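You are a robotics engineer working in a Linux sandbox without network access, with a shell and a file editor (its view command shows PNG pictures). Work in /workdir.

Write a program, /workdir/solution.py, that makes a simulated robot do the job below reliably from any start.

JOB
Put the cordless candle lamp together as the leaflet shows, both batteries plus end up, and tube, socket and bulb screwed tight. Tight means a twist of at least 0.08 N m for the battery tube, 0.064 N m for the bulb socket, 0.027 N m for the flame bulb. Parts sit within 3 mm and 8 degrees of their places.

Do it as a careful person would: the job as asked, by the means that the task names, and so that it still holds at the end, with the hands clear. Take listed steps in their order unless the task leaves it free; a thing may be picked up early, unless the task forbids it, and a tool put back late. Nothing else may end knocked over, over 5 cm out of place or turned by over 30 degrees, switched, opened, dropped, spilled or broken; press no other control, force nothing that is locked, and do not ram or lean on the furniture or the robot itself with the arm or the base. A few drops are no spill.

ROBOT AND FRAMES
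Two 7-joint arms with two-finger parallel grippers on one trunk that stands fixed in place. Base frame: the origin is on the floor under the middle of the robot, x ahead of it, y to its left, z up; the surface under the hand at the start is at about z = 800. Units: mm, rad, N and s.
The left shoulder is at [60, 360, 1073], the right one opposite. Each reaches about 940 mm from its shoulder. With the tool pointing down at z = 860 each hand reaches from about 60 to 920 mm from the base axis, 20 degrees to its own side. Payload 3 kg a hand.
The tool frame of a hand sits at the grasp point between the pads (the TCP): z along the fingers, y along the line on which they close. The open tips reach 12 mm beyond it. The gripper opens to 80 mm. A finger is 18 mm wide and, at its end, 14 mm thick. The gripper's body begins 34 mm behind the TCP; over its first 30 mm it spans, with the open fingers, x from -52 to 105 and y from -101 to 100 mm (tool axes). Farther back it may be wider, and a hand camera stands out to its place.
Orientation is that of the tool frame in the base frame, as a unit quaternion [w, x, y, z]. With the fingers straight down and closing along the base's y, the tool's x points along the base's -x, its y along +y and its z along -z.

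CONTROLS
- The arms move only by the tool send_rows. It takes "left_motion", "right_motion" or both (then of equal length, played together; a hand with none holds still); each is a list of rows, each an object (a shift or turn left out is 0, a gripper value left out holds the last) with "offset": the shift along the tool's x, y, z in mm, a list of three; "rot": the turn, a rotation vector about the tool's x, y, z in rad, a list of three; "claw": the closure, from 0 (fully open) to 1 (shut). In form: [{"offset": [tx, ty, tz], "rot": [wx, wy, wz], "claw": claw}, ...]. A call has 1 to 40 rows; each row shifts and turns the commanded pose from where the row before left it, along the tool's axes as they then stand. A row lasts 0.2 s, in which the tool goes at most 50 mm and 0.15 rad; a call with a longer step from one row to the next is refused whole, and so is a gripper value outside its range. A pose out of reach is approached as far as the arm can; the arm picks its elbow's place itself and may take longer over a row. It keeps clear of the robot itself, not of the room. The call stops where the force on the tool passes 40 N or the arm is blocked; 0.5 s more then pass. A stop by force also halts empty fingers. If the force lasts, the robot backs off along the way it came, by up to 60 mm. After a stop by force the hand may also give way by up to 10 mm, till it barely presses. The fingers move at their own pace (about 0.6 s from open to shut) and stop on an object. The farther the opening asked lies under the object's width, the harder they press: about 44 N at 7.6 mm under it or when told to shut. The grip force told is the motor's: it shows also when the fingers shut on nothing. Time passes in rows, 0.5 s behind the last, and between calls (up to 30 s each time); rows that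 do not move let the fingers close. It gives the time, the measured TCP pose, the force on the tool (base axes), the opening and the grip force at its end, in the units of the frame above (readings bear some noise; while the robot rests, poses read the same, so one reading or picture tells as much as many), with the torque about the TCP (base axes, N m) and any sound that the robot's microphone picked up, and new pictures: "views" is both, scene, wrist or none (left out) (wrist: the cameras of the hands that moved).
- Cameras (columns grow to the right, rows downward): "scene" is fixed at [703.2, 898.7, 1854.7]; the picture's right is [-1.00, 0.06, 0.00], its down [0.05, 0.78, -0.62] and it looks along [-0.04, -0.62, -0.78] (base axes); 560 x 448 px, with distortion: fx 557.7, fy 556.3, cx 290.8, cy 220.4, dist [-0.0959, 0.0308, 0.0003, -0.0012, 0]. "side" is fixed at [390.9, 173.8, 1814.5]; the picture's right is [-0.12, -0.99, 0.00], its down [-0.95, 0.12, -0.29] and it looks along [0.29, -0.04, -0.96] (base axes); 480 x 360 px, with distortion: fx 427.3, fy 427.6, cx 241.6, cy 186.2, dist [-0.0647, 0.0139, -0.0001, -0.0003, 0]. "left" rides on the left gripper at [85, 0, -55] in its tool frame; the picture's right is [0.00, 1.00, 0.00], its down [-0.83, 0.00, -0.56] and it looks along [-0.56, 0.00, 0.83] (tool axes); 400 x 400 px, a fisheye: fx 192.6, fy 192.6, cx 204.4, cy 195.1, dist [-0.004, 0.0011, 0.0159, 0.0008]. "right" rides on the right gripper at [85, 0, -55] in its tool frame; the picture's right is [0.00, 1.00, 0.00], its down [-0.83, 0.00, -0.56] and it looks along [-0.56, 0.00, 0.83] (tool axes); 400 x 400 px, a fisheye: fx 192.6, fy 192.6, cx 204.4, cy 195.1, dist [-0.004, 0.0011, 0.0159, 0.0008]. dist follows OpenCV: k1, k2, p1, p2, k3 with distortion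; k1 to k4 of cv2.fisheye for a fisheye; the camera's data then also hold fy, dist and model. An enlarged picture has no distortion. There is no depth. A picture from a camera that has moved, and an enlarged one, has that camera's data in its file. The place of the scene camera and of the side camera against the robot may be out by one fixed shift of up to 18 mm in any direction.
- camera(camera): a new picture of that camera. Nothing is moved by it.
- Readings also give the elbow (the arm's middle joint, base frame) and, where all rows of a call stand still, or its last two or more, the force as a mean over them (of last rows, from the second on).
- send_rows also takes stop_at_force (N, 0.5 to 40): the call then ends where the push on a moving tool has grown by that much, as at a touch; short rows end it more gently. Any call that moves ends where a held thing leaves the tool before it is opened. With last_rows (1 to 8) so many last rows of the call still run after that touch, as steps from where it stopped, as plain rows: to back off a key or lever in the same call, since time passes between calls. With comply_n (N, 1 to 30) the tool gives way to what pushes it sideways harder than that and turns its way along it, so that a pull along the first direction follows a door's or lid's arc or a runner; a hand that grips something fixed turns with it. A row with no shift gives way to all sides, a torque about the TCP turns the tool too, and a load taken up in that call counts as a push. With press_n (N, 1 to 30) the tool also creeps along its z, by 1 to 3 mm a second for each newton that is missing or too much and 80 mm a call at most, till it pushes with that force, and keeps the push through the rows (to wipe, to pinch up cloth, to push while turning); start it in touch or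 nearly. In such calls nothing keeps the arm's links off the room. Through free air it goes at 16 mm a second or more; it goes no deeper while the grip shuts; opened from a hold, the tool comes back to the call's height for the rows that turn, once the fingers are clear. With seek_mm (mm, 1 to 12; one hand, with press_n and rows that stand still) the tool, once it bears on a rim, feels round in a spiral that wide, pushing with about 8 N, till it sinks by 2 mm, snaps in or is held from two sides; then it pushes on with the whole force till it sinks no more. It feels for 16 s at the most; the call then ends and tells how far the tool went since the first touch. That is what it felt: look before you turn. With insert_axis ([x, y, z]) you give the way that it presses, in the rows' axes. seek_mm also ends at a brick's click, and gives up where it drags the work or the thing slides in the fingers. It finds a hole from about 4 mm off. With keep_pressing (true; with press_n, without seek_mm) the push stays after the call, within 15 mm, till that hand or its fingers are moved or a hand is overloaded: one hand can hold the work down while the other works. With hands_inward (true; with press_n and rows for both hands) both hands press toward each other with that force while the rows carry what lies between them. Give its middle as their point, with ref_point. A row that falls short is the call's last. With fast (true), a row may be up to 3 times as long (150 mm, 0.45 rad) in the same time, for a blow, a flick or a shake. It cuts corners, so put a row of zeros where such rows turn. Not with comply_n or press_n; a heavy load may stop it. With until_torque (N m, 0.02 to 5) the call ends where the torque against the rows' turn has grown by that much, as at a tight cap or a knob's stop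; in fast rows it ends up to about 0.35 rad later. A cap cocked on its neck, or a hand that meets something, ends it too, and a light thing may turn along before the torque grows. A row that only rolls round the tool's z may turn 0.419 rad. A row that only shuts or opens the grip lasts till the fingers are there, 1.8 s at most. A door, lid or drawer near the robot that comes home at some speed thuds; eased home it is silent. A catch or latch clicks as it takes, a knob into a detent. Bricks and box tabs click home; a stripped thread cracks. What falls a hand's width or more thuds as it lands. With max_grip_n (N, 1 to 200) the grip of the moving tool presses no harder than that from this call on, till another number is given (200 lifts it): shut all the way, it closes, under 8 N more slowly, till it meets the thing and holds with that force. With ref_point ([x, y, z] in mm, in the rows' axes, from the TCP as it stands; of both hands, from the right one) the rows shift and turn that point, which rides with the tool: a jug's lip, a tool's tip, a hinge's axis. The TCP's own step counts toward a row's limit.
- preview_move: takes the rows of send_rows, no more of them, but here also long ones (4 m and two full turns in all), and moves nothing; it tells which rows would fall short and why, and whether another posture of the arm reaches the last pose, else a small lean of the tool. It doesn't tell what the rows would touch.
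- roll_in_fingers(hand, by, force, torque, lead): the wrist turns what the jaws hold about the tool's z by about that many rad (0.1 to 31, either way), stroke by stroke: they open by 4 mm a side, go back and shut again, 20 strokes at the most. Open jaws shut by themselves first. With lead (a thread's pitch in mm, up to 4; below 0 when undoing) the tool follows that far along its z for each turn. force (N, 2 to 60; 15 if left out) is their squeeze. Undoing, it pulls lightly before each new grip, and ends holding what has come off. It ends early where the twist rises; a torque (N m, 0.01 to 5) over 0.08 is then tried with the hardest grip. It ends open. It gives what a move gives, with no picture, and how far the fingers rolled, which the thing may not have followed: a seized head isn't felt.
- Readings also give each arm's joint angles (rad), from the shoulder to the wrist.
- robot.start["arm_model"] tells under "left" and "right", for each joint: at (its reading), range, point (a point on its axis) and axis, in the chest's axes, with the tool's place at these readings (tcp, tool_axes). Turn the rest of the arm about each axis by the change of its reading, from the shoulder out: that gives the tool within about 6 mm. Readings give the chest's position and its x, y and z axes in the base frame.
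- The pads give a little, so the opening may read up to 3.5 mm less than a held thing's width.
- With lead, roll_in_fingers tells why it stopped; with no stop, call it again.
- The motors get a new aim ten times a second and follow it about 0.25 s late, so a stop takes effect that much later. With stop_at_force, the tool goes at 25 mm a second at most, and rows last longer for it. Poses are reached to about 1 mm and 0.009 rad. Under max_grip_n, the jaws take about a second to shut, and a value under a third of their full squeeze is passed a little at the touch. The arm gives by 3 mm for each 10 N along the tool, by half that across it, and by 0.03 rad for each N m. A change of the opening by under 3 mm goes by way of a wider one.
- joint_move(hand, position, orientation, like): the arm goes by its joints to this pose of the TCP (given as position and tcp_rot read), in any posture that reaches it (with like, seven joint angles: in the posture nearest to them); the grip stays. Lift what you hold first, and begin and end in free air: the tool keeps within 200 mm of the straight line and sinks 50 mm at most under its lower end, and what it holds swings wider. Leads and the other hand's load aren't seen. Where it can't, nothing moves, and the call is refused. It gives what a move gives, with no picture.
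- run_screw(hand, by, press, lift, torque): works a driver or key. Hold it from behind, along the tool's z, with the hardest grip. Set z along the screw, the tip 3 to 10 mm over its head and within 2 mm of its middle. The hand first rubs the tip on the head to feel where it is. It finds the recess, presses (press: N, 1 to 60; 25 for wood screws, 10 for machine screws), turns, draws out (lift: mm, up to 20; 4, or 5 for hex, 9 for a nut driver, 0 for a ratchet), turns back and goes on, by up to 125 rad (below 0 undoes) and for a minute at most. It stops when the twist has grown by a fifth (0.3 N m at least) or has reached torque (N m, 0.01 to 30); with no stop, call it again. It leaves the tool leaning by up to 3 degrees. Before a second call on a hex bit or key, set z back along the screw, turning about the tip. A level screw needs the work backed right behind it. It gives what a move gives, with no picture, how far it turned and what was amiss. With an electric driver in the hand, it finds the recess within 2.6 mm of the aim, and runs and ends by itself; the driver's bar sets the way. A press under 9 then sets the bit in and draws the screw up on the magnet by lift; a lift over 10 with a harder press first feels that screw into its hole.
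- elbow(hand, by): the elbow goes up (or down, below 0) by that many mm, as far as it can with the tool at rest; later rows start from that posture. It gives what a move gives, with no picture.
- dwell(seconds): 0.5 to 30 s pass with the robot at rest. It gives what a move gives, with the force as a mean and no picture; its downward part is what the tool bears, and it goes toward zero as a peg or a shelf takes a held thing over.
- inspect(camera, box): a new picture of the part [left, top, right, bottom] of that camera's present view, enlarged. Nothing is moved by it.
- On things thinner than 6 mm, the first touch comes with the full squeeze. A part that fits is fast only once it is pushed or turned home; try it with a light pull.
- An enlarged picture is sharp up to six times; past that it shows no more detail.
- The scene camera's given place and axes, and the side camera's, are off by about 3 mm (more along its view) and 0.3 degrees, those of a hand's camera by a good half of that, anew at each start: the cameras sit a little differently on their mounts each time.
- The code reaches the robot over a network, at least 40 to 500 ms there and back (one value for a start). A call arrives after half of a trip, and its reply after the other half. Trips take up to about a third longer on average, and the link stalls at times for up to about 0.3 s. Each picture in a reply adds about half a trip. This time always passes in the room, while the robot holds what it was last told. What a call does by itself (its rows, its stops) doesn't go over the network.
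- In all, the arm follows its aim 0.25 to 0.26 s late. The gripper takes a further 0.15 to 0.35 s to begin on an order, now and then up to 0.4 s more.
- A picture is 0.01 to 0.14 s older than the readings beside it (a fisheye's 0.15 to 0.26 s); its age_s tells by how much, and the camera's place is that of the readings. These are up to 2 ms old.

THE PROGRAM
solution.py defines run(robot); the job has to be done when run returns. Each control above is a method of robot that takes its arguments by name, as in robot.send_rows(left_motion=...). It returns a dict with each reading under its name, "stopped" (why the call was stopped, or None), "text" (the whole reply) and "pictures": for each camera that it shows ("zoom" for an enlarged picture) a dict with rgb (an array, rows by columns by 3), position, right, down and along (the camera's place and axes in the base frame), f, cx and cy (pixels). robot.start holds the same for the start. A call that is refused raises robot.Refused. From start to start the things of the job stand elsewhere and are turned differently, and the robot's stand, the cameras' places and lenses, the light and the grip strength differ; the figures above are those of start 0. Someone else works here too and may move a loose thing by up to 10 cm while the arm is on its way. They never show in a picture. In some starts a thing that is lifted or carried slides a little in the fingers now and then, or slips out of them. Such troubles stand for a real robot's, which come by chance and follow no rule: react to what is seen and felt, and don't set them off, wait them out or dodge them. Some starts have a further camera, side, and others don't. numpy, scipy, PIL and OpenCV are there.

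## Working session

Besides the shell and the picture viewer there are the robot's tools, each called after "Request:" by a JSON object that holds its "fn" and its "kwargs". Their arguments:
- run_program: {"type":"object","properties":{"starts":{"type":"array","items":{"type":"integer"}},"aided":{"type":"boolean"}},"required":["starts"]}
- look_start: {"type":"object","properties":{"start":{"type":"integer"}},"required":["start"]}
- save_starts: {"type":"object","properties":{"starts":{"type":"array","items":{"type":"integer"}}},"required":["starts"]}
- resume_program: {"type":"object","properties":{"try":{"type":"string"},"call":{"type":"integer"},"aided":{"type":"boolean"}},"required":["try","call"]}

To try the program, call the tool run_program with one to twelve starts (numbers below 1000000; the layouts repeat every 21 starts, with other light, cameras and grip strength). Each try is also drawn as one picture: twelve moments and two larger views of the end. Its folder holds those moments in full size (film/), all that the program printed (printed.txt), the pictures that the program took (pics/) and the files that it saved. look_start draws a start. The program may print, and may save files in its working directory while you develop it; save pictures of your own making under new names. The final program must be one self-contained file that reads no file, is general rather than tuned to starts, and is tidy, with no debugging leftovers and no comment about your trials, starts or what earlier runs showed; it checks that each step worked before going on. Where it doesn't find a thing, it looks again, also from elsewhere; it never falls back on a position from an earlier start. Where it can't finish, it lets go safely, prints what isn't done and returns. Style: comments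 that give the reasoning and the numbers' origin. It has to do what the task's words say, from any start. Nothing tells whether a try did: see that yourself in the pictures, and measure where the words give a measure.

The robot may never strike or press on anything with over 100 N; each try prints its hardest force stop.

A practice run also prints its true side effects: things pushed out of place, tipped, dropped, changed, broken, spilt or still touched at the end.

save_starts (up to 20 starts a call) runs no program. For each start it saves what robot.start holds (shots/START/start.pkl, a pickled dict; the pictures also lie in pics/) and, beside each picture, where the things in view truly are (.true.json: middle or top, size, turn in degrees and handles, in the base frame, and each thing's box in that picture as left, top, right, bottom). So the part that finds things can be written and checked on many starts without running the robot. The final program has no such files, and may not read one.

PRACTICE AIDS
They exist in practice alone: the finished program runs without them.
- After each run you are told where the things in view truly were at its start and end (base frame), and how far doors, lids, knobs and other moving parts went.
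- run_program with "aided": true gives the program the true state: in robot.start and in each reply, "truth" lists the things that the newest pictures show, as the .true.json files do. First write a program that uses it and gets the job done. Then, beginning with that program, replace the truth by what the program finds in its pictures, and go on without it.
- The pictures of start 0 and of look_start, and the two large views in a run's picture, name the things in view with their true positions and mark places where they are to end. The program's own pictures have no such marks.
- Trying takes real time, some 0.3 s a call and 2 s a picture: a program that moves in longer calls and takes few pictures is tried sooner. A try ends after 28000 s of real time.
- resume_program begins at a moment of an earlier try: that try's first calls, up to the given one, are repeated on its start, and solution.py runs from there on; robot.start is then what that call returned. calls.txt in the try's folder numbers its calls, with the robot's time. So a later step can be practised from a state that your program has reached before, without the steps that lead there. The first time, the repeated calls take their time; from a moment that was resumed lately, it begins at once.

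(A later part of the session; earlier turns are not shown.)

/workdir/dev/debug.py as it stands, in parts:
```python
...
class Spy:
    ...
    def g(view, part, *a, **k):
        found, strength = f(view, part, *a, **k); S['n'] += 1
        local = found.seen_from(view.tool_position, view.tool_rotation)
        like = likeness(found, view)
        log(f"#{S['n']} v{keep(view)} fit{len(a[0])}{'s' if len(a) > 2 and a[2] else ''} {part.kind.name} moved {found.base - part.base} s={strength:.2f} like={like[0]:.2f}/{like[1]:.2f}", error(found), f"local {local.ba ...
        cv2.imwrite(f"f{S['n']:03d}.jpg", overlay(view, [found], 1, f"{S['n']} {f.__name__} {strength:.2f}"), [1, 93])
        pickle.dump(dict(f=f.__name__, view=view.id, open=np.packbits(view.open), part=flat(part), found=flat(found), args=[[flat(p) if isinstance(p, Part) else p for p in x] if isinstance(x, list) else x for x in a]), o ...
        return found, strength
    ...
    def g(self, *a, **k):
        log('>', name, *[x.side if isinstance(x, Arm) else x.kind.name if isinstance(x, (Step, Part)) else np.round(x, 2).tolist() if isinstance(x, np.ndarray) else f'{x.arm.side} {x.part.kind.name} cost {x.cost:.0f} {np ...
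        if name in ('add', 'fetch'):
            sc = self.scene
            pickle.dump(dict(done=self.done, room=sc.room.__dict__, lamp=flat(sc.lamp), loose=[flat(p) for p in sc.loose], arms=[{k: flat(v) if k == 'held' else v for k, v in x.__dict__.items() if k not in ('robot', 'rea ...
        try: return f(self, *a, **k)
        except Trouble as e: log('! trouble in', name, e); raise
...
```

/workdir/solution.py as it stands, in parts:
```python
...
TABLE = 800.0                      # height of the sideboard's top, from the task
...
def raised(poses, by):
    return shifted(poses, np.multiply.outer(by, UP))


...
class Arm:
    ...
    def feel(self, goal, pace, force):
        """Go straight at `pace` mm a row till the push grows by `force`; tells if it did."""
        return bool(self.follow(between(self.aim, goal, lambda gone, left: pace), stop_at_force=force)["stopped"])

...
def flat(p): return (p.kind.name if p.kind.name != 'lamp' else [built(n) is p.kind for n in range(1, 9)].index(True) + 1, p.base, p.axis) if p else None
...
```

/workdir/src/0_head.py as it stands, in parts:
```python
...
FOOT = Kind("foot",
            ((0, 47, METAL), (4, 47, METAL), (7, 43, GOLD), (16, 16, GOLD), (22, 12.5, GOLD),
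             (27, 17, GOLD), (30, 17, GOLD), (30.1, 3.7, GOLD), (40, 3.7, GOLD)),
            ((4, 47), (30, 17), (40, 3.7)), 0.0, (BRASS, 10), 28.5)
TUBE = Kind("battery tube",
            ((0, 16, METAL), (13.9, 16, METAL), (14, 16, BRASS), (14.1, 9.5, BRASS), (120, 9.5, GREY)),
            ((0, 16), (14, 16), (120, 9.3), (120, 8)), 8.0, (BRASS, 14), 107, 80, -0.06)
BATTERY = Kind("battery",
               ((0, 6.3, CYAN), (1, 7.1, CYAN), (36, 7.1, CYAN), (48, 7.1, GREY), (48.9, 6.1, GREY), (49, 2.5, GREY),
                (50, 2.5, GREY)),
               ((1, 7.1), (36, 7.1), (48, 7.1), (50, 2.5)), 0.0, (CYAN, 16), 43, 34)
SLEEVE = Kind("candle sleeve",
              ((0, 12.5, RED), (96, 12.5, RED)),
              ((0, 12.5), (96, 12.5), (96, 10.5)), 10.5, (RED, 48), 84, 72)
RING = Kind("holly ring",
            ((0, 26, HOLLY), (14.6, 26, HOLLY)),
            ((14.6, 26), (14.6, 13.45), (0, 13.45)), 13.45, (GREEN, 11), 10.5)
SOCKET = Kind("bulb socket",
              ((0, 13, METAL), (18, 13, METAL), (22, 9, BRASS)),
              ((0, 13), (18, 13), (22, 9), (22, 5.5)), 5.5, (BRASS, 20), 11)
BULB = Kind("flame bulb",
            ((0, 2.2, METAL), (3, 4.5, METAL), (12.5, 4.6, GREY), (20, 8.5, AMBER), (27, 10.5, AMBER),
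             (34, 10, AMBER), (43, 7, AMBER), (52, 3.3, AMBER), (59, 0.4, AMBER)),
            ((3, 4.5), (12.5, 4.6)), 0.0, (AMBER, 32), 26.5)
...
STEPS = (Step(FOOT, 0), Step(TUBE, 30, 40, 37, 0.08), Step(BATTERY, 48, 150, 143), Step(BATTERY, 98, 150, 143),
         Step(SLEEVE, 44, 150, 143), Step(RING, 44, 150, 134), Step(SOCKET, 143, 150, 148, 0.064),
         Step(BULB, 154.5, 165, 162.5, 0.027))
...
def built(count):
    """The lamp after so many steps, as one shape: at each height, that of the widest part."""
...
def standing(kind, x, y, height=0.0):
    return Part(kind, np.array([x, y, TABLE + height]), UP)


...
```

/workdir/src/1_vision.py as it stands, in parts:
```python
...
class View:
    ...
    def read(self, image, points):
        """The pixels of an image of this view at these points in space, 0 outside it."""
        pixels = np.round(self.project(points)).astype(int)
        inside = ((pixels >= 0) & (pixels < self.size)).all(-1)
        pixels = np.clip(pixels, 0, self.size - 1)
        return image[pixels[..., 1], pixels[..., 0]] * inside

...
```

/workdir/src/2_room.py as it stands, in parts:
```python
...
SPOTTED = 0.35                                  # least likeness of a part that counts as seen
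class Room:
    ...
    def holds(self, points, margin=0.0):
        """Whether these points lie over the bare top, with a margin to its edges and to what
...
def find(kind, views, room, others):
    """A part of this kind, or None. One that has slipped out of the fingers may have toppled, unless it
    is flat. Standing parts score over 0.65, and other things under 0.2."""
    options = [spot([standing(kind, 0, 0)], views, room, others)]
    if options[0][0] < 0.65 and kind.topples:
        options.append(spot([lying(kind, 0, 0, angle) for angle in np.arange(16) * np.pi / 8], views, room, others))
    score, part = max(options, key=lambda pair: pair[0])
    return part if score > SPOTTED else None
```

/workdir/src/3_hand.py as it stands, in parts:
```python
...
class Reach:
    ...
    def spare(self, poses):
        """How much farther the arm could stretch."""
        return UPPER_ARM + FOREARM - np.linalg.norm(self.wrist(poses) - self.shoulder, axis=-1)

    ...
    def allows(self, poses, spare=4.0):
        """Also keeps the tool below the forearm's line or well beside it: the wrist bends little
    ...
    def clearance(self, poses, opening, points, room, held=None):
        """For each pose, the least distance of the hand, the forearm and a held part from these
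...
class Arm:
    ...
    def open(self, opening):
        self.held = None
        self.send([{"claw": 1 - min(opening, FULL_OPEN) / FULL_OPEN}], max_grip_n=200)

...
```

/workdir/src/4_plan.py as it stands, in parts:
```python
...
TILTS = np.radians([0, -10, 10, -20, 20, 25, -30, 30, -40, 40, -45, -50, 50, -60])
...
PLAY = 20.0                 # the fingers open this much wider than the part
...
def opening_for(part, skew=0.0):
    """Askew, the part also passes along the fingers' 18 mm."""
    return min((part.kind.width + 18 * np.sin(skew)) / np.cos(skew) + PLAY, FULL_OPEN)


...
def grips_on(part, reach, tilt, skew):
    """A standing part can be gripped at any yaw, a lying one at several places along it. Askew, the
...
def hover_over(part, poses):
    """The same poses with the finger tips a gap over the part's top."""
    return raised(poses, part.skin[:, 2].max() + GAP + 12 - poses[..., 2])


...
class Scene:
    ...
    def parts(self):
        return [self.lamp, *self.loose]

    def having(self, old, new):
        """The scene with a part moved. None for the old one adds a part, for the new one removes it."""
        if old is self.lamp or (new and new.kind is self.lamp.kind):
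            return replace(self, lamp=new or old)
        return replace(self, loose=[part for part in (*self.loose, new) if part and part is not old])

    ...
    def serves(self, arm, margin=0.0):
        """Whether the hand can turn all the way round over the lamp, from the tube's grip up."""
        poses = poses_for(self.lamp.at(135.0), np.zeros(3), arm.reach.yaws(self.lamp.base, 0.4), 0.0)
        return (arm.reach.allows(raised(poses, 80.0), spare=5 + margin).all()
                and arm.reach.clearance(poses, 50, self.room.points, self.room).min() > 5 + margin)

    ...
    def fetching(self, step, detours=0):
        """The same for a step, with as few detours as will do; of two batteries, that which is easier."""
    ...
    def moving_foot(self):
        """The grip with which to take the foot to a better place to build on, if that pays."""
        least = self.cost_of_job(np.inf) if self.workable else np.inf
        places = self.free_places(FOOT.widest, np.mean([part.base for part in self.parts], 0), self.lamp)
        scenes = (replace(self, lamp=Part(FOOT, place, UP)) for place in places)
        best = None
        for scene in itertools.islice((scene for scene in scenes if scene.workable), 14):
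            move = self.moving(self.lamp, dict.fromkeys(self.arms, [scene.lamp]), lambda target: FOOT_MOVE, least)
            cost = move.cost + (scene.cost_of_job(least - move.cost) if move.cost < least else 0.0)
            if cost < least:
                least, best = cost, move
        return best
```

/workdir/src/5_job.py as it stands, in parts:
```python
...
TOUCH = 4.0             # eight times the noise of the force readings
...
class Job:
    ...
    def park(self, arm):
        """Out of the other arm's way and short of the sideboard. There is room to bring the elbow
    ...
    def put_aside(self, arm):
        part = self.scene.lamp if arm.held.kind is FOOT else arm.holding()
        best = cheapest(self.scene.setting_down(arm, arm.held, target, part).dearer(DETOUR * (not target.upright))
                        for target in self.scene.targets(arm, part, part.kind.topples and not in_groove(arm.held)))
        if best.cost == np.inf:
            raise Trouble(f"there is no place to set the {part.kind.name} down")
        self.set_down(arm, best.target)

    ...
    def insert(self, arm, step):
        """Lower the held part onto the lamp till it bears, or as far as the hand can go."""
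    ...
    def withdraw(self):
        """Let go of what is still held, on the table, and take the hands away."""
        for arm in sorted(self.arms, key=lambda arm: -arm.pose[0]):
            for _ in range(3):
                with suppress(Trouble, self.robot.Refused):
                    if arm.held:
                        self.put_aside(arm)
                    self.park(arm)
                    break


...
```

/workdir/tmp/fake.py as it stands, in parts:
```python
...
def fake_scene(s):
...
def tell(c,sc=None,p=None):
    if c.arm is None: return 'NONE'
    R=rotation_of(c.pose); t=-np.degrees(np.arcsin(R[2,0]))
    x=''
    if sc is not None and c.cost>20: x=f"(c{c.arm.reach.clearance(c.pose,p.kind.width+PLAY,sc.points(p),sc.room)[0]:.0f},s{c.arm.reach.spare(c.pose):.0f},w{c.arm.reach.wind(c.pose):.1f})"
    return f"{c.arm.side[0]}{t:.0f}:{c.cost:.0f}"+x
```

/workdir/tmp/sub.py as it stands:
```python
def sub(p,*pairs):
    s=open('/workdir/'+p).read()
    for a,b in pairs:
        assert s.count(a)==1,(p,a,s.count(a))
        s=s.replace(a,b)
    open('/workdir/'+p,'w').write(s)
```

```bash
cd /workdir && grep -l Traceback runs/*/log.txt | tr '\n' ' '; ls tmp/*.py | tr '\n' ' '; echo; cat tmp/t_plan.py; cat tmp/t_why.py
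```

```text
runs/018_start10/log.txt runs/018_start15/log.txt runs/018_start2/log.txt runs/018_start5/log.txt runs/018_start7/log.txt runs/018_start9/log.txt tmp/col.py tmp/d1.py tmp/d2.py tmp/d3.py tmp/d4.py tmp/d5.py tmp/fake.py tmp/lay.py tmp/lay2.py tmp/lib.py tmp/moved.py tmp/s1.py tmp/scan.py tmp/sheet.py tmp/st_pin.py tmp/sub.py tmp/sum.py tmp/t2.py tmp/t3.py tmp/t_cal.py tmp/t_case.py tmp/t_find.py tmp/t_lie.py tmp/t_mem.py tmp/t_plan.py tmp/t_refit.py tmp/t_s44.py tmp/t_why.py tmp/tile.py tmp/v1.py tmp/v2.py 
exec(open('/workdir/tmp/fake.py').read())
from multiprocessing import Pool
def one(s):
    sc=fake_scene(s); t0=time.time(); mv=sc.moving_foot(); out=f'{s%21} foot {sc.lamp.base[:2]} '
    if mv is not None:
        out+=f"-> {mv.target.base[:2]} {tell(mv)}"; sc=sc.having(sc.lamp,mv.target)
    out+=f' {time.time()-t0:.0f}s serves {[int(sc.serves(a)) for a in sc.arms]} |'
    for n,st in enumerate(STEPS[1:],1):
        sc.lamp=replace(sc.lamp,kind=built(n)); out+=f' {st.kind.name.split()[-1][:4]} '
        for _ in range(4):
            t0=time.time(); g=sc.fetching(st,2); out+=tell(g,sc,g.part)+(f'<{time.time()-t0:.0f}s>' if time.time()-t0>5 else '')
            if g.target is None: break
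            out+=f'[{g.part.kind.name.split()[-1][:4]}->{g.target.base[:2]}]'; sc=sc.having(g.part,g.target)
        sc=sc.having(g.part,None)
    return out
for o in Pool(4).imap(one,list(map(int,sys.argv[1:])) if len(sys.argv)>1 else range(21,41)): print(o,flush=True)
exec(open('/workdir/tmp/fake.py').read())
CASES=[(21,1,905.7,-82.5,281),(21,4,708.3,-119.7,343),(22,3,655.4,142.1,172),(22,4,876.8,12,151),(22,7,754.6,9,133),(23,4,774.2,1.3,73),(23,7,658.4,-39.5,149),(24,1,857.5,-225.6,315),(24,3,943,-168.2,136),(25,1,885.7,-195,58),(26,2,733.8,-254.5,228),(27,4,919.4,-321.7,277),(28,1,867.4,-278.4,276),(29,1,862.6,-133.2,18),(29,7,891.6,-201.5,284),(31,3,859.1,-257.8,102),(33,1,845.7,-354.1,327),(33,3,881.4,-335.6,272),(35,4,900.2,-107.3,43)]
def case(s,n,x,y,a):
    sc=fake_scene(s); b=pickle.load(open(f'/workdir/tmp/site{s}.pkl','rb'))
    if b is not None: sc.lamp=Part(FOOT,b,UP)
    st=STEPS[n]; sc.lamp=replace(sc.lamp,kind=built(n)); later=[t.kind for t in STEPS[n+1:] if t.kind is not st.kind]
    new=lying(st.kind,x,y,np.radians(a)); sc.loose=[p for p in sc.loose if p.kind in later]+[new]; return sc,new,st
if __name__=='__main__' and sys.argv[0].endswith('t_why.py'):
  for c in CASES:
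    sc,new,st=case(*c); res=[]
    for arm in sc.arms:
        for tilt in TILTS:
            for poses in grips_on(new,arm.reach,tilt):
                h=hover_over(new,poses); sp=min(arm.reach.spare(poses)[0],arm.reach.spare(h)[0]); ok=arm.reach.allows(poses,-999)[0]&arm.reach.allows(h,-999)[0]
                cl={k:min(arm.reach.clearance(p,opening_for(new),pts,sc.room)[0] for p in (poses,h)) for k,pts in [('wall/table',np.zeros((0,3))),('room',sc.room.points),('lamp',sc.lamp.skin)]}
                k=min(cl,key=lambda k:cl[k]-0.01*(k=='wall/table'))
                if ok and cl['wall/table']>2 or tilt==0: res.append((min(sp-4,cl[k]-2),f'{arm.side[0]}{np.degrees(tilt):.0f} sp{sp:.0f} {k}{cl[k]:.0f}'))
    print(c[0]%21,st.kind.name,c[2:],'lamp',sc.lamp.base[:2],[r[1] for r in sorted(res)[::-1][:3]])
```

```bash
cd /workdir && cat tmp/fake.py; cat > tmp/l_all.py <<'E'
import glob,json,numpy as np
for s in range(21,41):
    T={}
    for f in glob.glob(f'/workdir/shots/{s}/pics/*.true.json'):
        d=json.load(open(f)); d=d if isinstance(d,list) else d.get('things',d)
        for t in d: T[(t['name'],tuple(t.get('centre',t.get('top',[0]))))]=t
    P={k:v for k,v in T.items() if any(w in k[0] for w in ('foot','batt','sleeve','ring','bulb'))}
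    xy=np.array([k[1][:2] for k in P]); D=np.linalg.norm(xy[:,None]-xy,axis=-1)+np.eye(len(xy))*999
    o={k[0].split()[0]:k[1][:2] for k in T if k[0].split()[0] in('leaflet','drilled')}
    print(s%21,o,' '.join(f"{k[0].split()[-1][:3]}({k[1][0]:.0f},{k[1][1]:.0f})" for k in sorted(P)),'min',round(D.min()))
E
python tmp/l_all.py
```

```text
import glob,pickle,time,sys
exec(''.join(open(f).read() for f in sorted(glob.glob('/workdir/src/[0-4]*.py'))))
np.set_printoptions(precision=1,suppress=True,linewidth=200)
L=pickle.load(open('/workdir/tmp/layouts.pkl','rb'))
KINDS={'weighted lamp foot':FOOT,**{k.name:k for k in (TUBE,BATTERY,SLEEVE,RING,SOCKET,BULB)}}
class FR: start=pickle.load(open('/workdir/shots/3/start.pkl','rb'))
def fake_scene(s):
    T=L[s]; room=Room.__new__(Room)
    bl=[t for t in T if 'block' in t['name']][0]; lf=[t for t in T if t['name']=='leaflet'][0]
    room.front=bl['centre'][0]-148; room.back=room.front+415; room.right=bl['centre'][1]-148; room.left=880
    away=heading(np.radians(lf['yaw']+90)); room.leaflet=(np.array([*lf['centre'][:2],TABLE])-96.5*away,away)
    room.points=room.leaflet_points(); room.boxes=[]
    room.add_box((bl['centre'][:2],(200,60),bl['yaw']),20)
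    parts=[]
    for t in T:
        if t['name'] in KINDS and all(np.linalg.norm(p.base[:2]-t['centre'][:2])>5 for p in parts): parts.append(standing(KINDS[t['name']],*t['centre'][:2]))
    return Scene([Arm(FR,'right'),Arm(FR,'left')],room,[p for p in parts if p.kind is FOOT][0],[p for p in parts if p.kind is not FOOT])
def tell(c,sc=None,p=None):
    if c.arm is None: return 'NONE'
    R=rotation_of(c.pose); t=-np.degrees(np.arcsin(R[2,0]))
    x=''
    if sc is not None and c.cost>20: x=f"(c{c.arm.reach.clearance(c.pose,p.kind.width+PLAY,sc.points(p),sc.room)[0]:.0f},s{c.arm.reach.spare(c.pose):.0f},w{c.arm.reach.wind(c.pose):.1f})"
    return f"{c.arm.side[0]}{t:.0f}:{c.cost:.0f}"+xTraceback (most recent call last):
  File "/workdir/tmp/l_all.py", line 10, in <module>
    print(s%21,o,' '.join(f"{k[0].split()[-1][:3]}({k[1][0]:.0f},{k[1][1]:.0f})" for k in sorted(P)),'min',round(D.min()))
                                                                                                                 ~~~~~^^
    return umr_minimum(a, axis, None, out, keepdims, initial, where)
ValueError: zero-size array to reduction operation minimum which has no identity
```

```bash
cd /workdir && cat > tmp/l_all.py <<'E'
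exec(open('/workdir/tmp/fake.py').read())
for s in sorted(L):
    if not 21<=s<41: continue
    sc=fake_scene(s); P=sc.parts; xy=np.array([p.base[:2] for p in P]); w=np.array([p.kind.widest for p in P])
    D=np.linalg.norm(xy[:,None]-xy,axis=-1)-w-w[:,None]+np.eye(len(xy))*999
    m=[max(k for k in range(-10,200,2) if k==-10 or sc.room.holds(p.base,p.kind.widest+k)) for p in P]
    print(s%21,'blk',sc.room.boxes[0][0][1],'leaf',sc.room.leaflet[0][:2].round(),' '.join(f"{p.kind.name.split()[-1][:3]}({p.base[0]:.0f},{p.base[1]:.0f})" for p in sorted(P,key=lambda p:p.kind.name)),'gap',round(D.min()),'room',min(m))
E
python tmp/l_all.py
```

```text
0 blk -250.0 leaf [792. 270.] bat(801,-183) bat(627,112) tub(871,-23) soc(633,164) sle(652,-123) bul(844,-326) foo(712,8) rin(730,353) gap 32 room 32
1 blk -250.0 leaf [742. 270.] bat(687,151) bat(735,-37) tub(820,-112) soc(656,21) sle(911,-36) bul(774,-20) foo(852,-233) rin(662,295) gap 25 room 22
2 blk -200.0 leaf [792. 320.] bat(662,-234) bat(820,-227) tub(636,73) soc(647,175) sle(767,-52) bul(684,-64) foo(726,51) rin(723,359) gap 30 room 18
3 blk -300.0 leaf [741. 174.] bat(956,-198) bat(655,26) tub(804,-187) soc(657,171) sle(766,-112) bul(680,-34) foo(861,-317) rin(668,-128) gap 47 room 26
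4 blk -300.0 leaf [714. 247.] bat(693,-164) bat(568,-209) tub(851,-250) soc(644,299) sle(645,-126) bul(838,-164) foo(607,-9) rin(725,-42) gap 42 room 26
5 blk -300.0 leaf [691. 226.] bat(606,-380) bat(757,-235) tub(578,98) soc(641,187) sle(598,-8) bul(596,-207) foo(694,-80) rin(582,-133) gap 39 room 22
6 blk -250.0 leaf [727. 274.] bat(704,-122) bat(589,-131) tub(772,-159) soc(597,273) sle(898,-271) bul(620,-319) foo(735,-35) rin(614,38) gap 38 room 18
7 blk -300.0 leaf [824. 234.] bat(709,-246) bat(667,-31) tub(869,-213) soc(755,113) sle(907,-116) bul(680,-285) foo(810,-84) rin(707,43) gap 31 room 26
8 blk -350.0 leaf [792. 170.] bat(640,-273) bat(832,-403) tub(801,-154) soc(731,-58) sle(735,-130) bul(896,-165) foo(666,190) rin(633,2) gap 42 room 24
9 blk -350.0 leaf [733. 172.] bat(562,-230) bat(568,-157) tub(745,-129) soc(575,118) sle(585,-352) bul(830,-233) foo(833,-352) rin(677,-27) gap 59 room 22
10 blk -200.0 leaf [734. 332.] bat(631,101) bat(857,-289) tub(611,-65) soc(601,211) sle(767,-93) bul(758,-199) foo(713,31) rin(650,294) gap 54 room 20
11 blk -300.0 leaf [737. 231.] bat(824,-157) bat(583,-305) tub(867,-41) soc(566,-17) sle(775,-271) bul(583,-385) foo(696,-88) rin(599,59) gap 44 room 20
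12 blk -350.0 leaf [730. 142.] bat(871,-306) bat(668,-87) tub(791,-319) soc(625,-80) sle(659,-173) bul(828,-386) foo(835,-158) rin(624,235) gap 23 room 42
13 blk -200.0 leaf [724. 299.] bat(584,-101) bat(611,-183) tub(847,-111) soc(726,55) sle(828,-231) bul(765,2) foo(645,251) rin(596,-12) gap 42 room 20
14 blk -300.0 leaf [688. 239.] bat(728,-1) bat(564,-234) tub(593,-293) soc(643,277) sle(862,-144) bul(735,-115) foo(632,-51) rin(610,115) gap 43 room 20
15 blk -350.0 leaf [732. 180.] bat(801,-314) bat(716,-61) tub(743,-198) soc(668,27) sle(752,-337) bul(816,-457) foo(625,-90) rin(594,164) gap 35 room 22
16 blk -200.0 leaf [689. 259.] bat(632,-37) bat(830,-215) tub(602,-186) soc(625,28) sle(809,-154) bul(567,-98) foo(608,233) rin(614,374) gap 45 room 24
17 blk -250.0 leaf [738. 265.] bat(895,-56) bat(777,-218) tub(609,105) soc(686,236) sle(590,-208) bul(795,-258) foo(747,-35) rin(621,-69) gap 26 room 38
18 blk -300.0 leaf [735. 218.] bat(809,-402) bat(575,-310) tub(773,-95) soc(668,75) sle(675,4) bul(739,-41) foo(617,-105) rin(869,-97) gap 37 room 34
19 blk -250.0 leaf [678. 254.] bat(794,-75) bat(777,-9) tub(616,-171) soc(606,91) sle(789,-131) bul(829,-345) foo(835,-227) rin(708,-19) gap 37 room 16
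```

```bash
cd /workdir && cat > tmp/t_rand.py <<'E'
exec(open('/workdir/tmp/fake.py').read())
from multiprocessing import Pool
def rand_scene(seed):
    rng=np.random.default_rng(seed); sc=fake_scene(21+seed%20); room=sc.room; parts=[]
    for kind in (FOOT,TUBE,BATTERY,BATTERY,SLEEVE,RING,SOCKET,BULB):
        while True:
            p=standing(kind,rng.uniform(room.front+25,min(room.back-70,960)),rng.uniform(room.right+30,380))
            if np.hypot(*p.base[:2])<(925 if kind is FOOT else 965) and room.holds(p.base,kind.widest+18) and (p.base[1]<room.leaflet[0][1]-260 or p.base[0]<room.leaflet[0][0]-kind.widest-35) and all(np.linalg.norm(p.base-q.base)>kind.widest+q.kind.widest+22 for q in parts): break
        parts.append(p)
    sc.lamp,sc.loose=parts[0],parts[1:]; return sc
def one(s):
    sc=rand_scene(s); t0=time.time(); mv=sc.moving_foot(); out=f'{s} foot {sc.lamp.base[:2].round()} '
    if mv is not None:
        out+=f"-> {mv.target.base[:2]} {tell(mv)}"; sc=sc.having(sc.lamp,mv.target)
    out+=f' {time.time()-t0:.0f}s serves {[int(sc.serves(a)) for a in sc.arms]} |'
    for n,st in enumerate(STEPS[1:],1):
        sc.lamp=replace(sc.lamp,kind=built(n)); out+=f' {st.kind.name.split()[-1][:4]} '
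        for _ in range(4):
            t0=time.time(); g=sc.fetching(st,2); out+=tell(g,sc,g.part)+(f'<{time.time()-t0:.0f}s>' if time.time()-t0>5 else '')
            if g.target is None: break
            out+=f'[{g.part.kind.name.split()[-1][:4]}->{g.target.base[:2]}]'; sc=sc.having(g.part,g.target)
        p=g.part or [p for p in sc.loose if p.kind is st.kind][0]
        if g.part is None: out+=str(p.base[:2].round())
        sc=sc.having(p,None)
    return out
if __name__=='__main__' and sys.argv[0].endswith('t_rand.py'):
    for o in Pool(2).imap(one,range(int(sys.argv[1]),int(sys.argv[2]))): print(o,flush=True)
E
OMP_NUM_THREADS=1 OPENBLAS_NUM_THREADS=1 timeout 560 python tmp/t_rand.py 0 120 > tmp/rand.txt; wc -l tmp/rand.txt; grep -E "NONE|\[0, 0\]" tmp/rand.txt | cut -c1-330; echo; grep -c -- '\[[a-z]*->' tmp/rand.txt
```

```text
45 tmp/rand.txt
28 foot [664. -27.]  34s serves [1, 1] | tube r0:0 batt l0:0 batt r0:0 slee l0:0 ring l0:0 sock NONE[ 921. -113.] bulb r10:43(c20,s17,w0.4)
39 foot [ 811. -280.]  16s serves [1, 0] | tube r0:14 batt r0:1 batt r0:1 slee r0:1 ring NONE<6s>[867. -20.] sock r0:1 bulb r0:3

0
```

```bash
cd /workdir && cat > tmp/t_r2.py <<'E'
exec(open('/workdir/tmp/t_rand.py').read())
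def why(sc,part):
    for arm in sc.arms:
        for tilt in TILTS:
            if tilt>0: continue
            poses=grips_on(part,arm.reach,tilt,0); h=hover_over(part,poses)
            sp=np.minimum(arm.reach.spare(poses),arm.reach.spare(h)); ok=arm.reach.allows(poses,-999)&arm.reach.allows(h,-999)
            cl={k:np.min([arm.reach.clearance(p,opening_for(part),pts,sc.room) for p in (poses,h)],0) for k,pts in [('wall/table',np.zeros((0,3))),('room',sc.room.points),('lamp',sc.lamp.skin)]}
            m=np.min([sp-4,*[c-2 for c in cl.values()]],0)-100*~ok; i=m.argmax()
            print(f'  {arm.side[0]}{np.degrees(tilt):.0f} yaw {poses[i,5]:.2f} sp{sp[i]:.0f} ok{int(ok[i])}',{k:round(c[i]) for k,c in cl.items()})
for s,kind,n in ((28,SOCKET,6),(39,RING,5)):
    sc=rand_scene(s); sc.lamp=replace(sc.lamp,kind=built(n)); p=[p for p in sc.loose if p.kind is kind][0]
    print(s,p.base,'back',sc.room.back,'leaflet',sc.room.leaflet[0]); why(sc,p)
E
python tmp/t_r2.py
```

```text
28 [ 921.2 -112.9  800. ] back 997.0 leaflet [792.5 170.  800. ]
  r0 yaw -1.47 sp-90 ok1 {'wall/table': -29, 'room': -29, 'lamp': -29}
  r-10 yaw 3.41 sp-57 ok1 {'wall/table': -27, 'room': -27, 'lamp': -27}
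  r-20 yaw 3.41 sp-28 ok1 {'wall/table': -14, 'room': -14, 'lamp': -14}
  r-30 yaw 3.41 sp-6 ok1 {'wall/table': 1, 'room': 0, 'lamp': 1}
  r-40 yaw 3.41 sp9 ok1 {'wall/table': 15, 'room': 0, 'lamp': 3}
  r-45 yaw 3.23 sp12 ok1 {'wall/table': 5, 'room': 0, 'lamp': 0}
  r-50 yaw 2.88 sp7 ok1 {'wall/table': -7, 'room': -7, 'lamp': -7}
  r-60 yaw 2.71 sp1 ok1 {'wall/table': -22, 'room': -22, 'lamp': -22}
  l0 yaw 1.25 sp-176 ok1 {'wall/table': -31, 'room': -43, 'lamp': -31}
  l-10 yaw -3.63 sp-143 ok1 {'wall/table': -24, 'room': -24, 'lamp': -24}
  l-20 yaw -3.63 sp-114 ok1 {'wall/table': -12, 'room': -12, 'lamp': -12}
  l-30 yaw -3.63 sp-91 ok1 {'wall/table': 2, 'room': 0, 'lamp': -19}
  l-40 yaw -3.63 sp-76 ok1 {'wall/table': 15, 'room': 0, 'lamp': -24}
  l-45 yaw -3.63 sp-71 ok1 {'wall/table': 9, 'room': 0, 'lamp': -23}
  l-50 yaw -3.63 sp-69 ok1 {'wall/table': 2, 'room': -3, 'lamp': -23}
  l-60 yaw -3.28 sp-69 ok1 {'wall/table': -10, 'room': -10, 'lamp': -28}
39 [867.2 -20.1 800. ] back 947.0 leaflet [677.6 254.1 800. ]
  r0 yaw -1.35 sp-70 ok1 {'wall/table': -25, 'room': -36, 'lamp': -25}
  r-10 yaw 3.52 sp-37 ok1 {'wall/table': -22, 'room': -22, 'lamp': -22}
  r-20 yaw 3.52 sp-8 ok1 {'wall/table': -10, 'room': -10, 'lamp': -10}
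  r-30 yaw 3.00 sp3 ok1 {'wall/table': 6, 'room': 0, 'lamp': 6}
  r-40 yaw 2.83 sp8 ok1 {'wall/table': 15, 'room': 0, 'lamp': 15}
  r-45 yaw 2.83 sp12 ok1 {'wall/table': 9, 'room': 0, 'lamp': 9}
  r-50 yaw 2.83 sp16 ok1 {'wall/table': 2, 'room': 0, 'lamp': 2}
  r-60 yaw 2.65 sp5 ok1 {'wall/table': -12, 'room': -12, 'lamp': -12}
  l0 yaw 1.31 sp-86 ok1 {'wall/table': -25, 'room': -60, 'lamp': -25}
  l-10 yaw -3.74 sp-53 ok1 {'wall/table': -17, 'room': -55, 'lamp': -17}
  l-20 yaw -3.22 sp-28 ok1 {'wall/table': -9, 'room': -53, 'lamp': -9}
  l-30 yaw -2.87 sp-21 ok1 {'wall/table': 5, 'room': -42, 'lamp': 5}
  l-40 yaw -2.70 sp-21 ok1 {'wall/table': 15, 'room': -29, 'lamp': 15}
  l-45 yaw -2.70 sp-17 ok1 {'wall/table': 9, 'room': -21, 'lamp': 9}
  l-50 yaw -2.70 sp-14 ok1 {'wall/table': 2, 'room': -11, 'lamp': 2}
  l-60 yaw -2.87 sp5 ok1 {'wall/table': -10, 'room': -10, 'lamp': -10}
```

```bash
cd /workdir && python - <<'E'
import sys; sys.path.insert(0,'tmp')
from sub import sub
sub('src/5_job.py',('''            for _ in range(3):
                with suppress(Trouble, self.robot.Refused):
                    if arm.held:
                        self.put_aside(arm)
                    self.park(arm)
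                    break
''','''            for attempt in range(4):
                with suppress(Trouble, self.robot.Refused):
                    if arm.held and attempt < 2:
                        self.put_aside(arm)
                    elif arm.held:      # no free place is in reach: lower it till it bears
                        arm.feel(raised(arm.aim, TABLE - arm.aim[2]), 4, TOUCH)
                        arm.open(arm.opening + PLAY)
                    self.park(arm)
                    break
'''))
sub('src/2_room.py',('''    """A part of this kind, or None. One that has slipped out of the fingers may have toppled, unless it
    is flat. Standing parts score over 0.65, and other things under 0.2."""
''','''    """A part of this kind, or None. One that has slipped out of the fingers may have toppled, unless it
    is flat; so it is also tried lying, if under two thirds of its outline bear it out standing."""
'''),('''    return part if score > SPOTTED else None''','''    return part if score > SPOTTED else None
'''))
sub('src/4_plan.py',('''                least, best = cost, move
        return best''','''                least, best = cost, move
        return best
'''))
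E
tail -c 50 src/2_room.py | od -c | tail -3; tail -c 30 src/4_plan.py | od -c | tail -3; ./mk.sh; python -m pycodestyle --max-line-length=130 solution.py 2>&1 | head -5
```

```text
0000040   P   O   T   T   E   D       e   l   s   e       N   o   n   e
0000060  \n  \n
0000062
0000000   s   t   ,       m   o   v   e  \n                            
0000020       r   e   t   u   r   n       b   e   s   t  \n  \n
0000036
python3.13: No module named pycodestyle
```

Request:
{"fn": "run_program", "kwargs": {"starts": [87,105,106,107,109,110,111,112,113,114], "aided": true}}

```text
start 87: the program ran to its end; ended at 489 s after 267 calls; force stops 0; side effects: none; picture: runs/031_start87/film.png
truly, at the start (base frame, mm): weighted lamp foot middle [860.0, -318.0, 820.0], turned 85.0 degrees; battery middle [956.0, -198.0, 825.0], turned 152.0 degrees; battery middle [655.0, 25.0, 825.0], turned 101.0 degrees; candle sleeve middle [765.0, -112.0, 848.0], turned -88.0 degrees; holly ring middle [668.0, -128.0, 808.0], turned 73.0 degrees; battery tube middle [804.0, -187.0, 860.0], turned 105.0 degrees; bulb socket middle [657.0, 170.0, 811.0], turned -147.0 degrees; flame bulb middle [680.0, -35.0, 829.0], turned -93.0 degrees; drilled parts block middle [730.0, -300.0, 810.0], turned -90.0 degrees; leaflet middle [837.0, 186.0, 933.0], turned -83.0 degrees
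truly, at the end (base frame, mm): weighted lamp foot middle [642.0, -268.0, 820.0], turned 1.0 degrees; battery middle [956.0, -198.0, 825.0], turned 152.0 degrees; battery middle [642.0, -268.0, 873.0], turned 82.0 degrees; candle sleeve middle [765.0, -112.0, 848.0], turned -88.0 degrees; holly ring middle [668.0, -128.0, 808.0], turned 73.0 degrees; battery tube middle [642.0, -268.0, 890.0], turned 101.0 degrees; bulb socket middle [657.0, 170.0, 811.0], turned -147.0 degrees; flame bulb middle [680.0, -35.0, 829.0], turned -93.0 degrees
truly, parts that move: right wrapping sideboard door turns from 0 (shut) to 108 (open) degrees: 0 at the start, 0 to 0 on the way, 0 at the end; top wrapping sideboard drawer slides from 0 (shut) to 308 (open) mm: 0 at the start, 0 to 0 on the way, 0 at the end
Step 4, attempt 1: there is no way to bring the battery to the lamp.
Step 4, attempt 2: there is no way to bring the battery to the lamp.
Step 4, attempt 3: there is no way to bring the battery to the lamp.
Step 4, attempt 4: there is no way to bring the battery to the lamp.
Step 4, attempt 5: there is no way to bring the battery to the lamp.
Step 4, attempt 6: there is no way to bring the battery to the lamp.
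Step 4, attempt 7: there is no way to bring the battery to the lamp.
Step 4, attempt 8: there is no way to bring the battery to the lamp.
Step 4, attempt 9: there is no way to bring the battery to the lamp.
Not done: battery, candle sleeve, holly ring, bulb socket, flame bulb.
robot time 489 s, calls 267, real 550 s

start 105: the program ran to its end; ended at 456 s after 229 calls; force stops 0; side effects: none; picture: runs/031_start105/film.png
truly, at the start (base frame, mm): weighted lamp foot middle [712.0, 8.0, 820.0], turned -61.0 degrees; battery middle [801.0, -183.0, 825.0], turned -78.0 degrees; battery middle [627.0, 112.0, 825.0], turned 124.0 degrees; candle sleeve middle [652.0, -123.0, 848.0], turned -138.0 degrees; holly ring middle [730.0, 353.0, 808.0], turned 167.0 degrees; battery tube middle [871.0, -23.0, 860.0], turned 111.0 degrees; bulb socket middle [633.0, 164.0, 811.0], turned 15.0 degrees; flame bulb middle [844.0, -326.0, 829.0], turned 154.0 degrees; leaflet middle [889.0, 270.0, 933.0], turned -90.0 degrees; tissue box middle [779.0, 652.0, 836.0], turned -72.0 degrees
truly, at the end (base frame, mm): weighted lamp foot middle [713.0, 10.0, 820.0], turned -65.0 degrees; battery middle [713.0, 10.0, 923.0], turned -8.0 degrees; battery middle [714.0, 10.0, 873.0], turned 106.0 degrees; candle sleeve middle [713.0, 10.0, 892.0], turned -132.0 degrees; holly ring middle [714.0, 10.0, 852.0], turned 115.0 degrees; battery tube middle [713.0, 10.0, 890.0], turned 24.0 degrees; bulb socket middle [713.0, 10.0, 954.0], turned 0.0 degrees; flame bulb middle [713.0, 10.0, 984.0], turned -177.0 degrees
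truly, parts that move: top wrapping sideboard drawer slides from 0 (shut) to 308 (open) mm: 0 at the start, 0 to 0 on the way, 0 at the end; middle wrapping sideboard drawer slides from 0 (shut) to 308 (open) mm: 0 at the start, 0 to 0 on the way, 0 at the end
The lamp is together.
robot time 456 s, calls 229, real 523 s

start 106: the program ran to its end; ended at 539 s after 256 calls; force stops 0; side effects: none; picture: runs/031_start106/film.png
truly, at the start (base frame, mm): weighted lamp foot middle [852.0, -233.0, 820.0], turned -132.0 degrees; battery middle [687.0, 151.0, 825.0], turned 176.0 degrees; battery middle [735.0, -37.0, 825.0], turned -37.0 degrees; candle sleeve middle [911.0, -36.0, 848.0], turned -117.0 degrees; holly ring middle [662.0, 295.0, 808.0], turned -124.0 degrees; battery tube middle [820.0, -112.0, 860.0], turned 96.0 degrees; bulb socket middle [656.0, 21.0, 811.0], turned -112.0 degrees; flame bulb middle [774.0, -20.0, 829.0], turned -28.0 degrees; drilled parts block middle [680.0, -250.0, 810.0], turned -90.0 degrees; leaflet middle [839.0, 270.0, 933.0], turned -90.0 degrees
truly, at the end (base frame, mm): weighted lamp foot middle [608.0, 187.0, 820.0], turned 6.0 degrees; battery middle [609.0, 187.0, 923.0], turned 79.0 degrees; battery middle [609.0, 187.0, 873.0], turned -90.0 degrees; candle sleeve middle [607.0, 186.0, 892.0], turned -21.0 degrees; holly ring middle [607.0, 186.0, 852.0], turned 178.0 degrees; battery tube middle [608.0, 187.0, 890.0], turned 99.0 degrees; bulb socket middle [608.0, 187.0, 954.0], turned -138.0 degrees; flame bulb middle [608.0, 187.0, 984.0], turned 42.0 degrees
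truly, parts that move: top wrapping sideboard drawer slides from 0 (shut) to 308 (open) mm: 0 at the start, 0 to 0 on the way, 0 at the end; middle wrapping sideboard drawer slides from 0 (shut) to 308 (open) mm: 0 at the start, 0 to 0 on the way, 0 at the end; right wrapping sideboard door turns from 0 (shut) to 108 (open) degrees: 0 at the start, 0 to 0 on the way, 0 at the end
The lamp is together.
robot time 539 s, calls 256, real 631 s

start 107: the program ran to its end; ended at 471 s after 223 calls; force stops 0; side effects: none; picture: runs/031_start107/film.png
truly, at the start (base frame, mm): weighted lamp foot middle [726.0, 51.0, 820.0], turned -175.0 degrees; battery middle [662.0, -234.0, 825.0], turned -30.0 degrees; battery middle [820.0, -227.0, 825.0], turned -5.0 degrees; candle sleeve middle [767.0, -52.0, 848.0], turned -21.0 degrees; holly ring middle [723.0, 359.0, 808.0], turned 109.0 degrees; battery tube middle [636.0, 73.0, 860.0], turned -145.0 degrees; bulb socket middle [647.0, 175.0, 811.0], turned 56.0 degrees; flame bulb middle [684.0, -64.0, 829.0], turned 52.0 degrees; drilled parts block middle [730.0, -200.0, 810.0], turned -90.0 degrees; leaflet middle [889.0, 320.0, 933.0], turned -90.0 degrees
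truly, at the end (base frame, mm): weighted lamp foot middle [732.0, 51.0, 820.0], turned 170.0 degrees; battery middle [732.0, 51.0, 923.0], turned 83.0 degrees; battery middle [733.0, 51.0, 873.0], turned 79.0 degrees; candle sleeve middle [732.0, 51.0, 892.0], turned 79.0 degrees; holly ring middle [732.0, 51.0, 852.0], turned 57.0 degrees; battery tube middle [732.0, 51.0, 890.0], turned -154.0 degrees; bulb socket middle [732.0, 51.0, 954.0], turned 31.0 degrees; flame bulb middle [732.0, 51.0, 984.0], turned 46.0 degrees
truly, parts that move: top wrapping sideboard drawer slides from 0 (shut) to 308 (open) mm: 0 at the start, 0 to 0 on the way, 0 at the end; right wrapping sideboard door turns from 0 (shut) to 108 (open) degrees: 0 at the start, 0 to 0 on the way, 0 at the end
The lamp is together.
robot time 471 s, calls 223, real 490 s

start 109: the program ran to its end; ended at 508 s after 236 calls; force stops 0; side effects: none; picture: runs/031_start109/film.png
truly, at the start (base frame, mm): weighted lamp foot middle [607.0, -9.0, 820.0], turned 171.0 degrees; battery middle [693.0, -164.0, 825.0], turned -8.0 degrees; battery middle [568.0, -209.0, 825.0], turned -63.0 degrees; candle sleeve middle [645.0, -126.0, 848.0], turned 120.0 degrees; holly ring middle [725.0, -43.0, 808.0], turned -116.0 degrees; battery tube middle [851.0, -251.0, 860.0], turned 152.0 degrees; bulb socket middle [644.0, 299.0, 811.0], turned -10.0 degrees; flame bulb middle [838.0, -164.0, 829.0], turned -108.0 degrees; leaflet middle [811.0, 246.0, 933.0], turned -90.0 degrees; drilled parts block middle [680.0, -300.0, 810.0], turned -90.0 degrees
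truly, at the end (base frame, mm): weighted lamp foot middle [614.0, -4.0, 820.0], turned 140.0 degrees; battery middle [614.0, -4.0, 923.0], turned 38.0 degrees; battery middle [615.0, -4.0, 873.0], turned -81.0 degrees; candle sleeve middle [615.0, -4.0, 892.0], turned 98.0 degrees; holly ring middle [615.0, -4.0, 852.0], turned -160.0 degrees; battery tube middle [614.0, -4.0, 890.0], turned 176.0 degrees; bulb socket middle [614.0, -4.0, 954.0], turned -101.0 degrees; flame bulb middle [614.0, -4.0, 984.0], turned -170.0 degrees; drilled parts block middle [680.0, -300.0, 810.0], turned -90.0 degrees; tissue box middle [729.0, 601.0, 836.0], turned -72.0 degrees
truly, parts that move: top wrapping sideboard drawer slides from 0 (shut) to 308 (open) mm: 0 at the start, 0 to 0 on the way, 0 at the end; right wrapping sideboard door turns from 0 (shut) to 108 (open) degrees: 0 at the start, 0 to 0 on the way, 0 at the end; middle wrapping sideboard drawer slides from 0 (shut) to 308 (open) mm: 0 at the start, 0 to 0 on the way, 0 at the end
The lamp is together.
robot time 508 s, calls 236, real 650 s

start 110: the program ran to its end; ended at 476 s after 255 calls; force stops 0; side effects: none; picture: runs/031_start110/film.png
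truly, at the start (base frame, mm): weighted lamp foot middle [694.0, -79.0, 820.0], turned 140.0 degrees; battery middle [607.0, -380.0, 825.0], turned 35.0 degrees; battery middle [757.0, -235.0, 825.0], turned 28.0 degrees; candle sleeve middle [598.0, -8.0, 848.0], turned -86.0 degrees; holly ring middle [582.0, -133.0, 808.0], turned -93.0 degrees; battery tube middle [578.0, 98.0, 860.0], turned -167.0 degrees; bulb socket middle [641.0, 187.0, 811.0], turned 104.0 degrees; flame bulb middle [597.0, -206.0, 829.0], turned 53.0 degrees; drilled parts block middle [680.0, -300.0, 810.0], turned -90.0 degrees; leaflet middle [787.0, 229.0, 933.0], turned -88.0 degrees
truly, at the end (base frame, mm): weighted lamp foot middle [696.0, -77.0, 820.0], turned 137.0 degrees; battery middle [695.0, -77.0, 873.0], turned 69.0 degrees; battery middle [695.0, -77.0, 923.0], turned 75.0 degrees; candle sleeve middle [696.0, -77.0, 892.0], turned -96.0 degrees; holly ring middle [696.0, -76.0, 852.0], turned -83.0 degrees; battery tube middle [696.0, -77.0, 890.0], turned 176.0 degrees; bulb socket middle [696.0, -77.0, 954.0], turned -15.0 degrees; flame bulb middle [696.0, -77.0, 984.0], turned 93.0 degrees; drilled parts block middle [680.0, -300.0, 810.0], turned -90.0 degrees; tissue box middle [729.0, 602.0, 836.0], turned -72.0 degrees
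truly, parts that move: top wrapping sideboard drawer slides from 0 (shut) to 308 (open) mm: 0 at the start, 0 to 0 on the way, 0 at the end; right wrapping sideboard door turns from 0 (shut) to 108 (open) degrees: 0 at the start, 0 to 0 on the way, 0 at the end; middle wrapping sideboard drawer slides from 0 (shut) to 308 (open) mm: 0 at the start, 0 to 0 on the way, 0 at the end
Step 2, attempt 1: the battery tube left the fingers.
The lamp is together.
robot time 476 s, calls 255, real 506 s

start 111: the program ran to its end; ended at 530 s after 272 calls; force stops 0; side effects: none; picture: runs/031_start111/film.png
truly, at the start (base frame, mm): weighted lamp foot middle [735.0, -35.0, 820.0], turned -103.0 degrees; battery middle [704.0, -122.0, 825.0], turned 40.0 degrees; battery middle [589.0, -131.0, 825.0], turned 53.0 degrees; candle sleeve middle [898.0, -271.0, 848.0], turned 92.0 degrees; holly ring middle [614.0, 38.0, 808.0], turned -36.0 degrees; battery tube middle [772.0, -159.0, 860.0], turned 86.0 degrees; bulb socket middle [598.0, 272.0, 811.0], turned 169.0 degrees; flame bulb middle [619.0, -319.0, 829.0], turned 161.0 degrees; drilled parts block middle [680.0, -250.0, 810.0], turned -90.0 degrees; leaflet middle [823.0, 269.0, 933.0], turned -93.0 degrees
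truly, at the end (base frame, mm): weighted lamp foot middle [686.0, -31.0, 820.0], turned -124.0 degrees; battery middle [686.0, -31.0, 923.0], turned 7.0 degrees; battery middle [685.0, -32.0, 873.0], turned 28.0 degrees; candle sleeve middle [685.0, -31.0, 892.0], turned 105.0 degrees; holly ring middle [684.0, -31.0, 852.0], turned -67.0 degrees; battery tube middle [686.0, -31.0, 890.0], turned 75.0 degrees; bulb socket middle [686.0, -31.0, 954.0], turned 123.0 degrees; flame bulb middle [686.0, -31.0, 984.0], turned -141.0 degrees
truly, parts that move: top wrapping sideboard drawer slides from 0 (shut) to 308 (open) mm: 0 at the start, 0 to 0 on the way, 0 at the end; right wrapping sideboard door turns from 0 (shut) to 108 (open) degrees: 0 at the start, 0 to 0 on the way, 0 at the end; middle wrapping sideboard drawer slides from 0 (shut) to 308 (open) mm: 0 at the start, 0 to 0 on the way, 0 at the end
Step 7, attempt 1: the bulb socket left the fingers.
The lamp is together.
robot time 530 s, calls 272, real 646 s

start 112: the program ran to its end; ended at 482 s after 243 calls; force stops 0; side effects: none; picture: runs/031_start112/film.png
truly, at the start (base frame, mm): weighted lamp foot middle [810.0, -84.0, 820.0], turned 115.0 degrees; battery middle [709.0, -246.0, 825.0], turned -114.0 degrees; battery middle [667.0, -31.0, 825.0], turned -77.0 degrees; candle sleeve middle [907.0, -116.0, 848.0], turned 17.0 degrees; holly ring middle [707.0, 43.0, 808.0], turned 12.0 degrees; battery tube middle [869.0, -213.0, 860.0], turned -43.0 degrees; bulb socket middle [755.0, 113.0, 811.0], turned 96.0 degrees; flame bulb middle [680.0, -285.0, 829.0], turned -154.0 degrees; drilled parts block middle [780.0, -300.0, 810.0], turned -90.0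 degrees; leaflet middle [920.0, 234.0, 933.0], turned -90.0 degrees
truly, at the end (base frame, mm): weighted lamp foot middle [772.0, -115.0, 820.0], turned -33.0 degrees; battery middle [772.0, -115.0, 923.0], turned -100.0 degrees; battery middle [773.0, -114.0, 873.0], turned -102.0 degrees; candle sleeve middle [771.0, -115.0, 892.0], turned -75.0 degrees; holly ring middle [772.0, -114.0, 852.0], turned -15.0 degrees; battery tube middle [772.0, -115.0, 890.0], turned -160.0 degrees; bulb socket middle [772.0, -115.0, 954.0], turned -15.0 degrees; flame bulb middle [772.0, -115.0, 984.0], turned -156.0 degrees
truly, parts that move: top wrapping sideboard drawer slides from 0 (shut) to 308 (open) mm: 0 at the start, 0 to 0 on the way, 0 at the end; right wrapping sideboard door turns from 0 (shut) to 108 (open) degrees: 0 at the start, 0 to 0 on the way, 0 at the end; middle wrapping sideboard drawer slides from 0 (shut) to 308 (open) mm: 0 at the start, 0 to 0 on the way, 0 at the end
The lamp is together.
robot time 482 s, calls 243, real 551 s

start 113: the program ran to its end; ended at 535 s after 249 calls; force stops 0; side effects: none; picture: runs/031_start113/film.png
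truly, at the start (base frame, mm): weighted lamp foot middle [666.0, 190.0, 820.0], turned 109.0 degrees; battery middle [640.0, -273.0, 825.0], turned 1.0 degrees; battery middle [832.0, -403.0, 825.0], turned -54.0 degrees; candle sleeve middle [734.0, -130.0, 848.0], turned -22.0 degrees; holly ring middle [633.0, 2.0, 808.0], turned 136.0 degrees; battery tube middle [801.0, -154.0, 860.0], turned 170.0 degrees; bulb socket middle [731.0, -58.0, 811.0], turned 173.0 degrees; flame bulb middle [896.0, -165.0, 829.0], turned -177.0 degrees; leaflet middle [889.0, 170.0, 933.0], turned -90.0 degrees; drilled parts block middle [730.0, -350.0, 810.0], turned -90.0 degrees; tissue box middle [779.0, 551.0, 836.0], turned -72.0 degrees; top wrapping sideboard drawer middle [724.0, 200.0, 630.0], slid to 0.0 (shut 0.0, open 308.0)
truly, at the end (base frame, mm): weighted lamp foot middle [666.0, 190.0, 820.0], turned 115.0 degrees; battery middle [665.0, 190.0, 873.0], turned 128.0 degrees; battery middle [666.0, 190.0, 923.0], turned 91.0 degrees; candle sleeve middle [666.0, 189.0, 892.0], turned 115.0 degrees; holly ring middle [666.0, 189.0, 852.0], turned 156.0 degrees; battery tube middle [666.0, 190.0, 890.0], turned -68.0 degrees; bulb socket middle [666.0, 190.0, 954.0], turned -136.0 degrees; flame bulb middle [666.0, 190.0, 984.0], turned 164.0 degrees; drilled parts block middle [730.0, -350.0, 810.0], turned -90.0 degrees
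truly, parts that move: top wrapping sideboard drawer slides from 0 (shut) to 308 (open) mm: 0 at the start, 0 to 0 on the way, 0 at the end; right wrapping sideboard door turns from 0 (shut) to 108 (open) degrees: 0 at the start, 0 to 0 on the way, 0 at the end
The lamp is together.
robot time 535 s, calls 249, real 602 s

start 114: the program ran to its end; ended at 506 s after 237 calls; force stops 0; side effects: none; picture: runs/031_start114/film.png
truly, at the start (base frame, mm): weighted lamp foot middle [833.0, -352.0, 820.0], turned -174.0 degrees; battery middle [562.0, -230.0, 825.0], turned 27.0 degrees; battery middle [568.0, -157.0, 825.0], turned -176.0 degrees; candle sleeve middle [585.0, -352.0, 848.0], turned -76.0 degrees; holly ring middle [677.0, -27.0, 808.0], turned -70.0 degrees; battery tube middle [745.0, -129.0, 860.0], turned -25.0 degrees; bulb socket middle [575.0, 118.0, 811.0], turned 106.0 degrees; flame bulb middle [830.0, -233.0, 829.0], turned -112.0 degrees; drilled parts block middle [680.0, -350.0, 810.0], turned -90.0 degrees
truly, at the end (base frame, mm): weighted lamp foot middle [788.0, -379.0, 820.0], turned -148.0 degrees; battery middle [789.0, -379.0, 873.0], turned 11.0 degrees; battery middle [788.0, -379.0, 923.0], turned 163.0 degrees; candle sleeve middle [788.0, -380.0, 892.0], turned -81.0 degrees; holly ring middle [787.0, -380.0, 852.0], turned -63.0 degrees; battery tube middle [788.0, -379.0, 890.0], turned -51.0 degrees; bulb socket middle [788.0, -379.0, 954.0], turned 43.0 degrees; flame bulb middle [788.0, -379.0, 984.0], turned -86.0 degrees; drilled parts block middle [680.0, -350.0, 810.0], turned -90.0 degrees; tissue box middle [729.0, 552.0, 836.0], turned -72.0 degrees
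truly, parts that move: top wrapping sideboard drawer slides from 0 (shut) to 308 (open) mm: 0 at the start, 0 to 0 on the way, 0 at the end; right wrapping sideboard door turns from 0 (shut) to 108 (open) degrees: 0 at the start, 0 to 0 on the way, 0 at the end; middle wrapping sideboard drawer slides from 0 (shut) to 308 (open) mm: 0 at the start, 0 to 0 on the way, 0 at the end
The lamp is together.
robot time 506 s, calls 237, real 550 s
```

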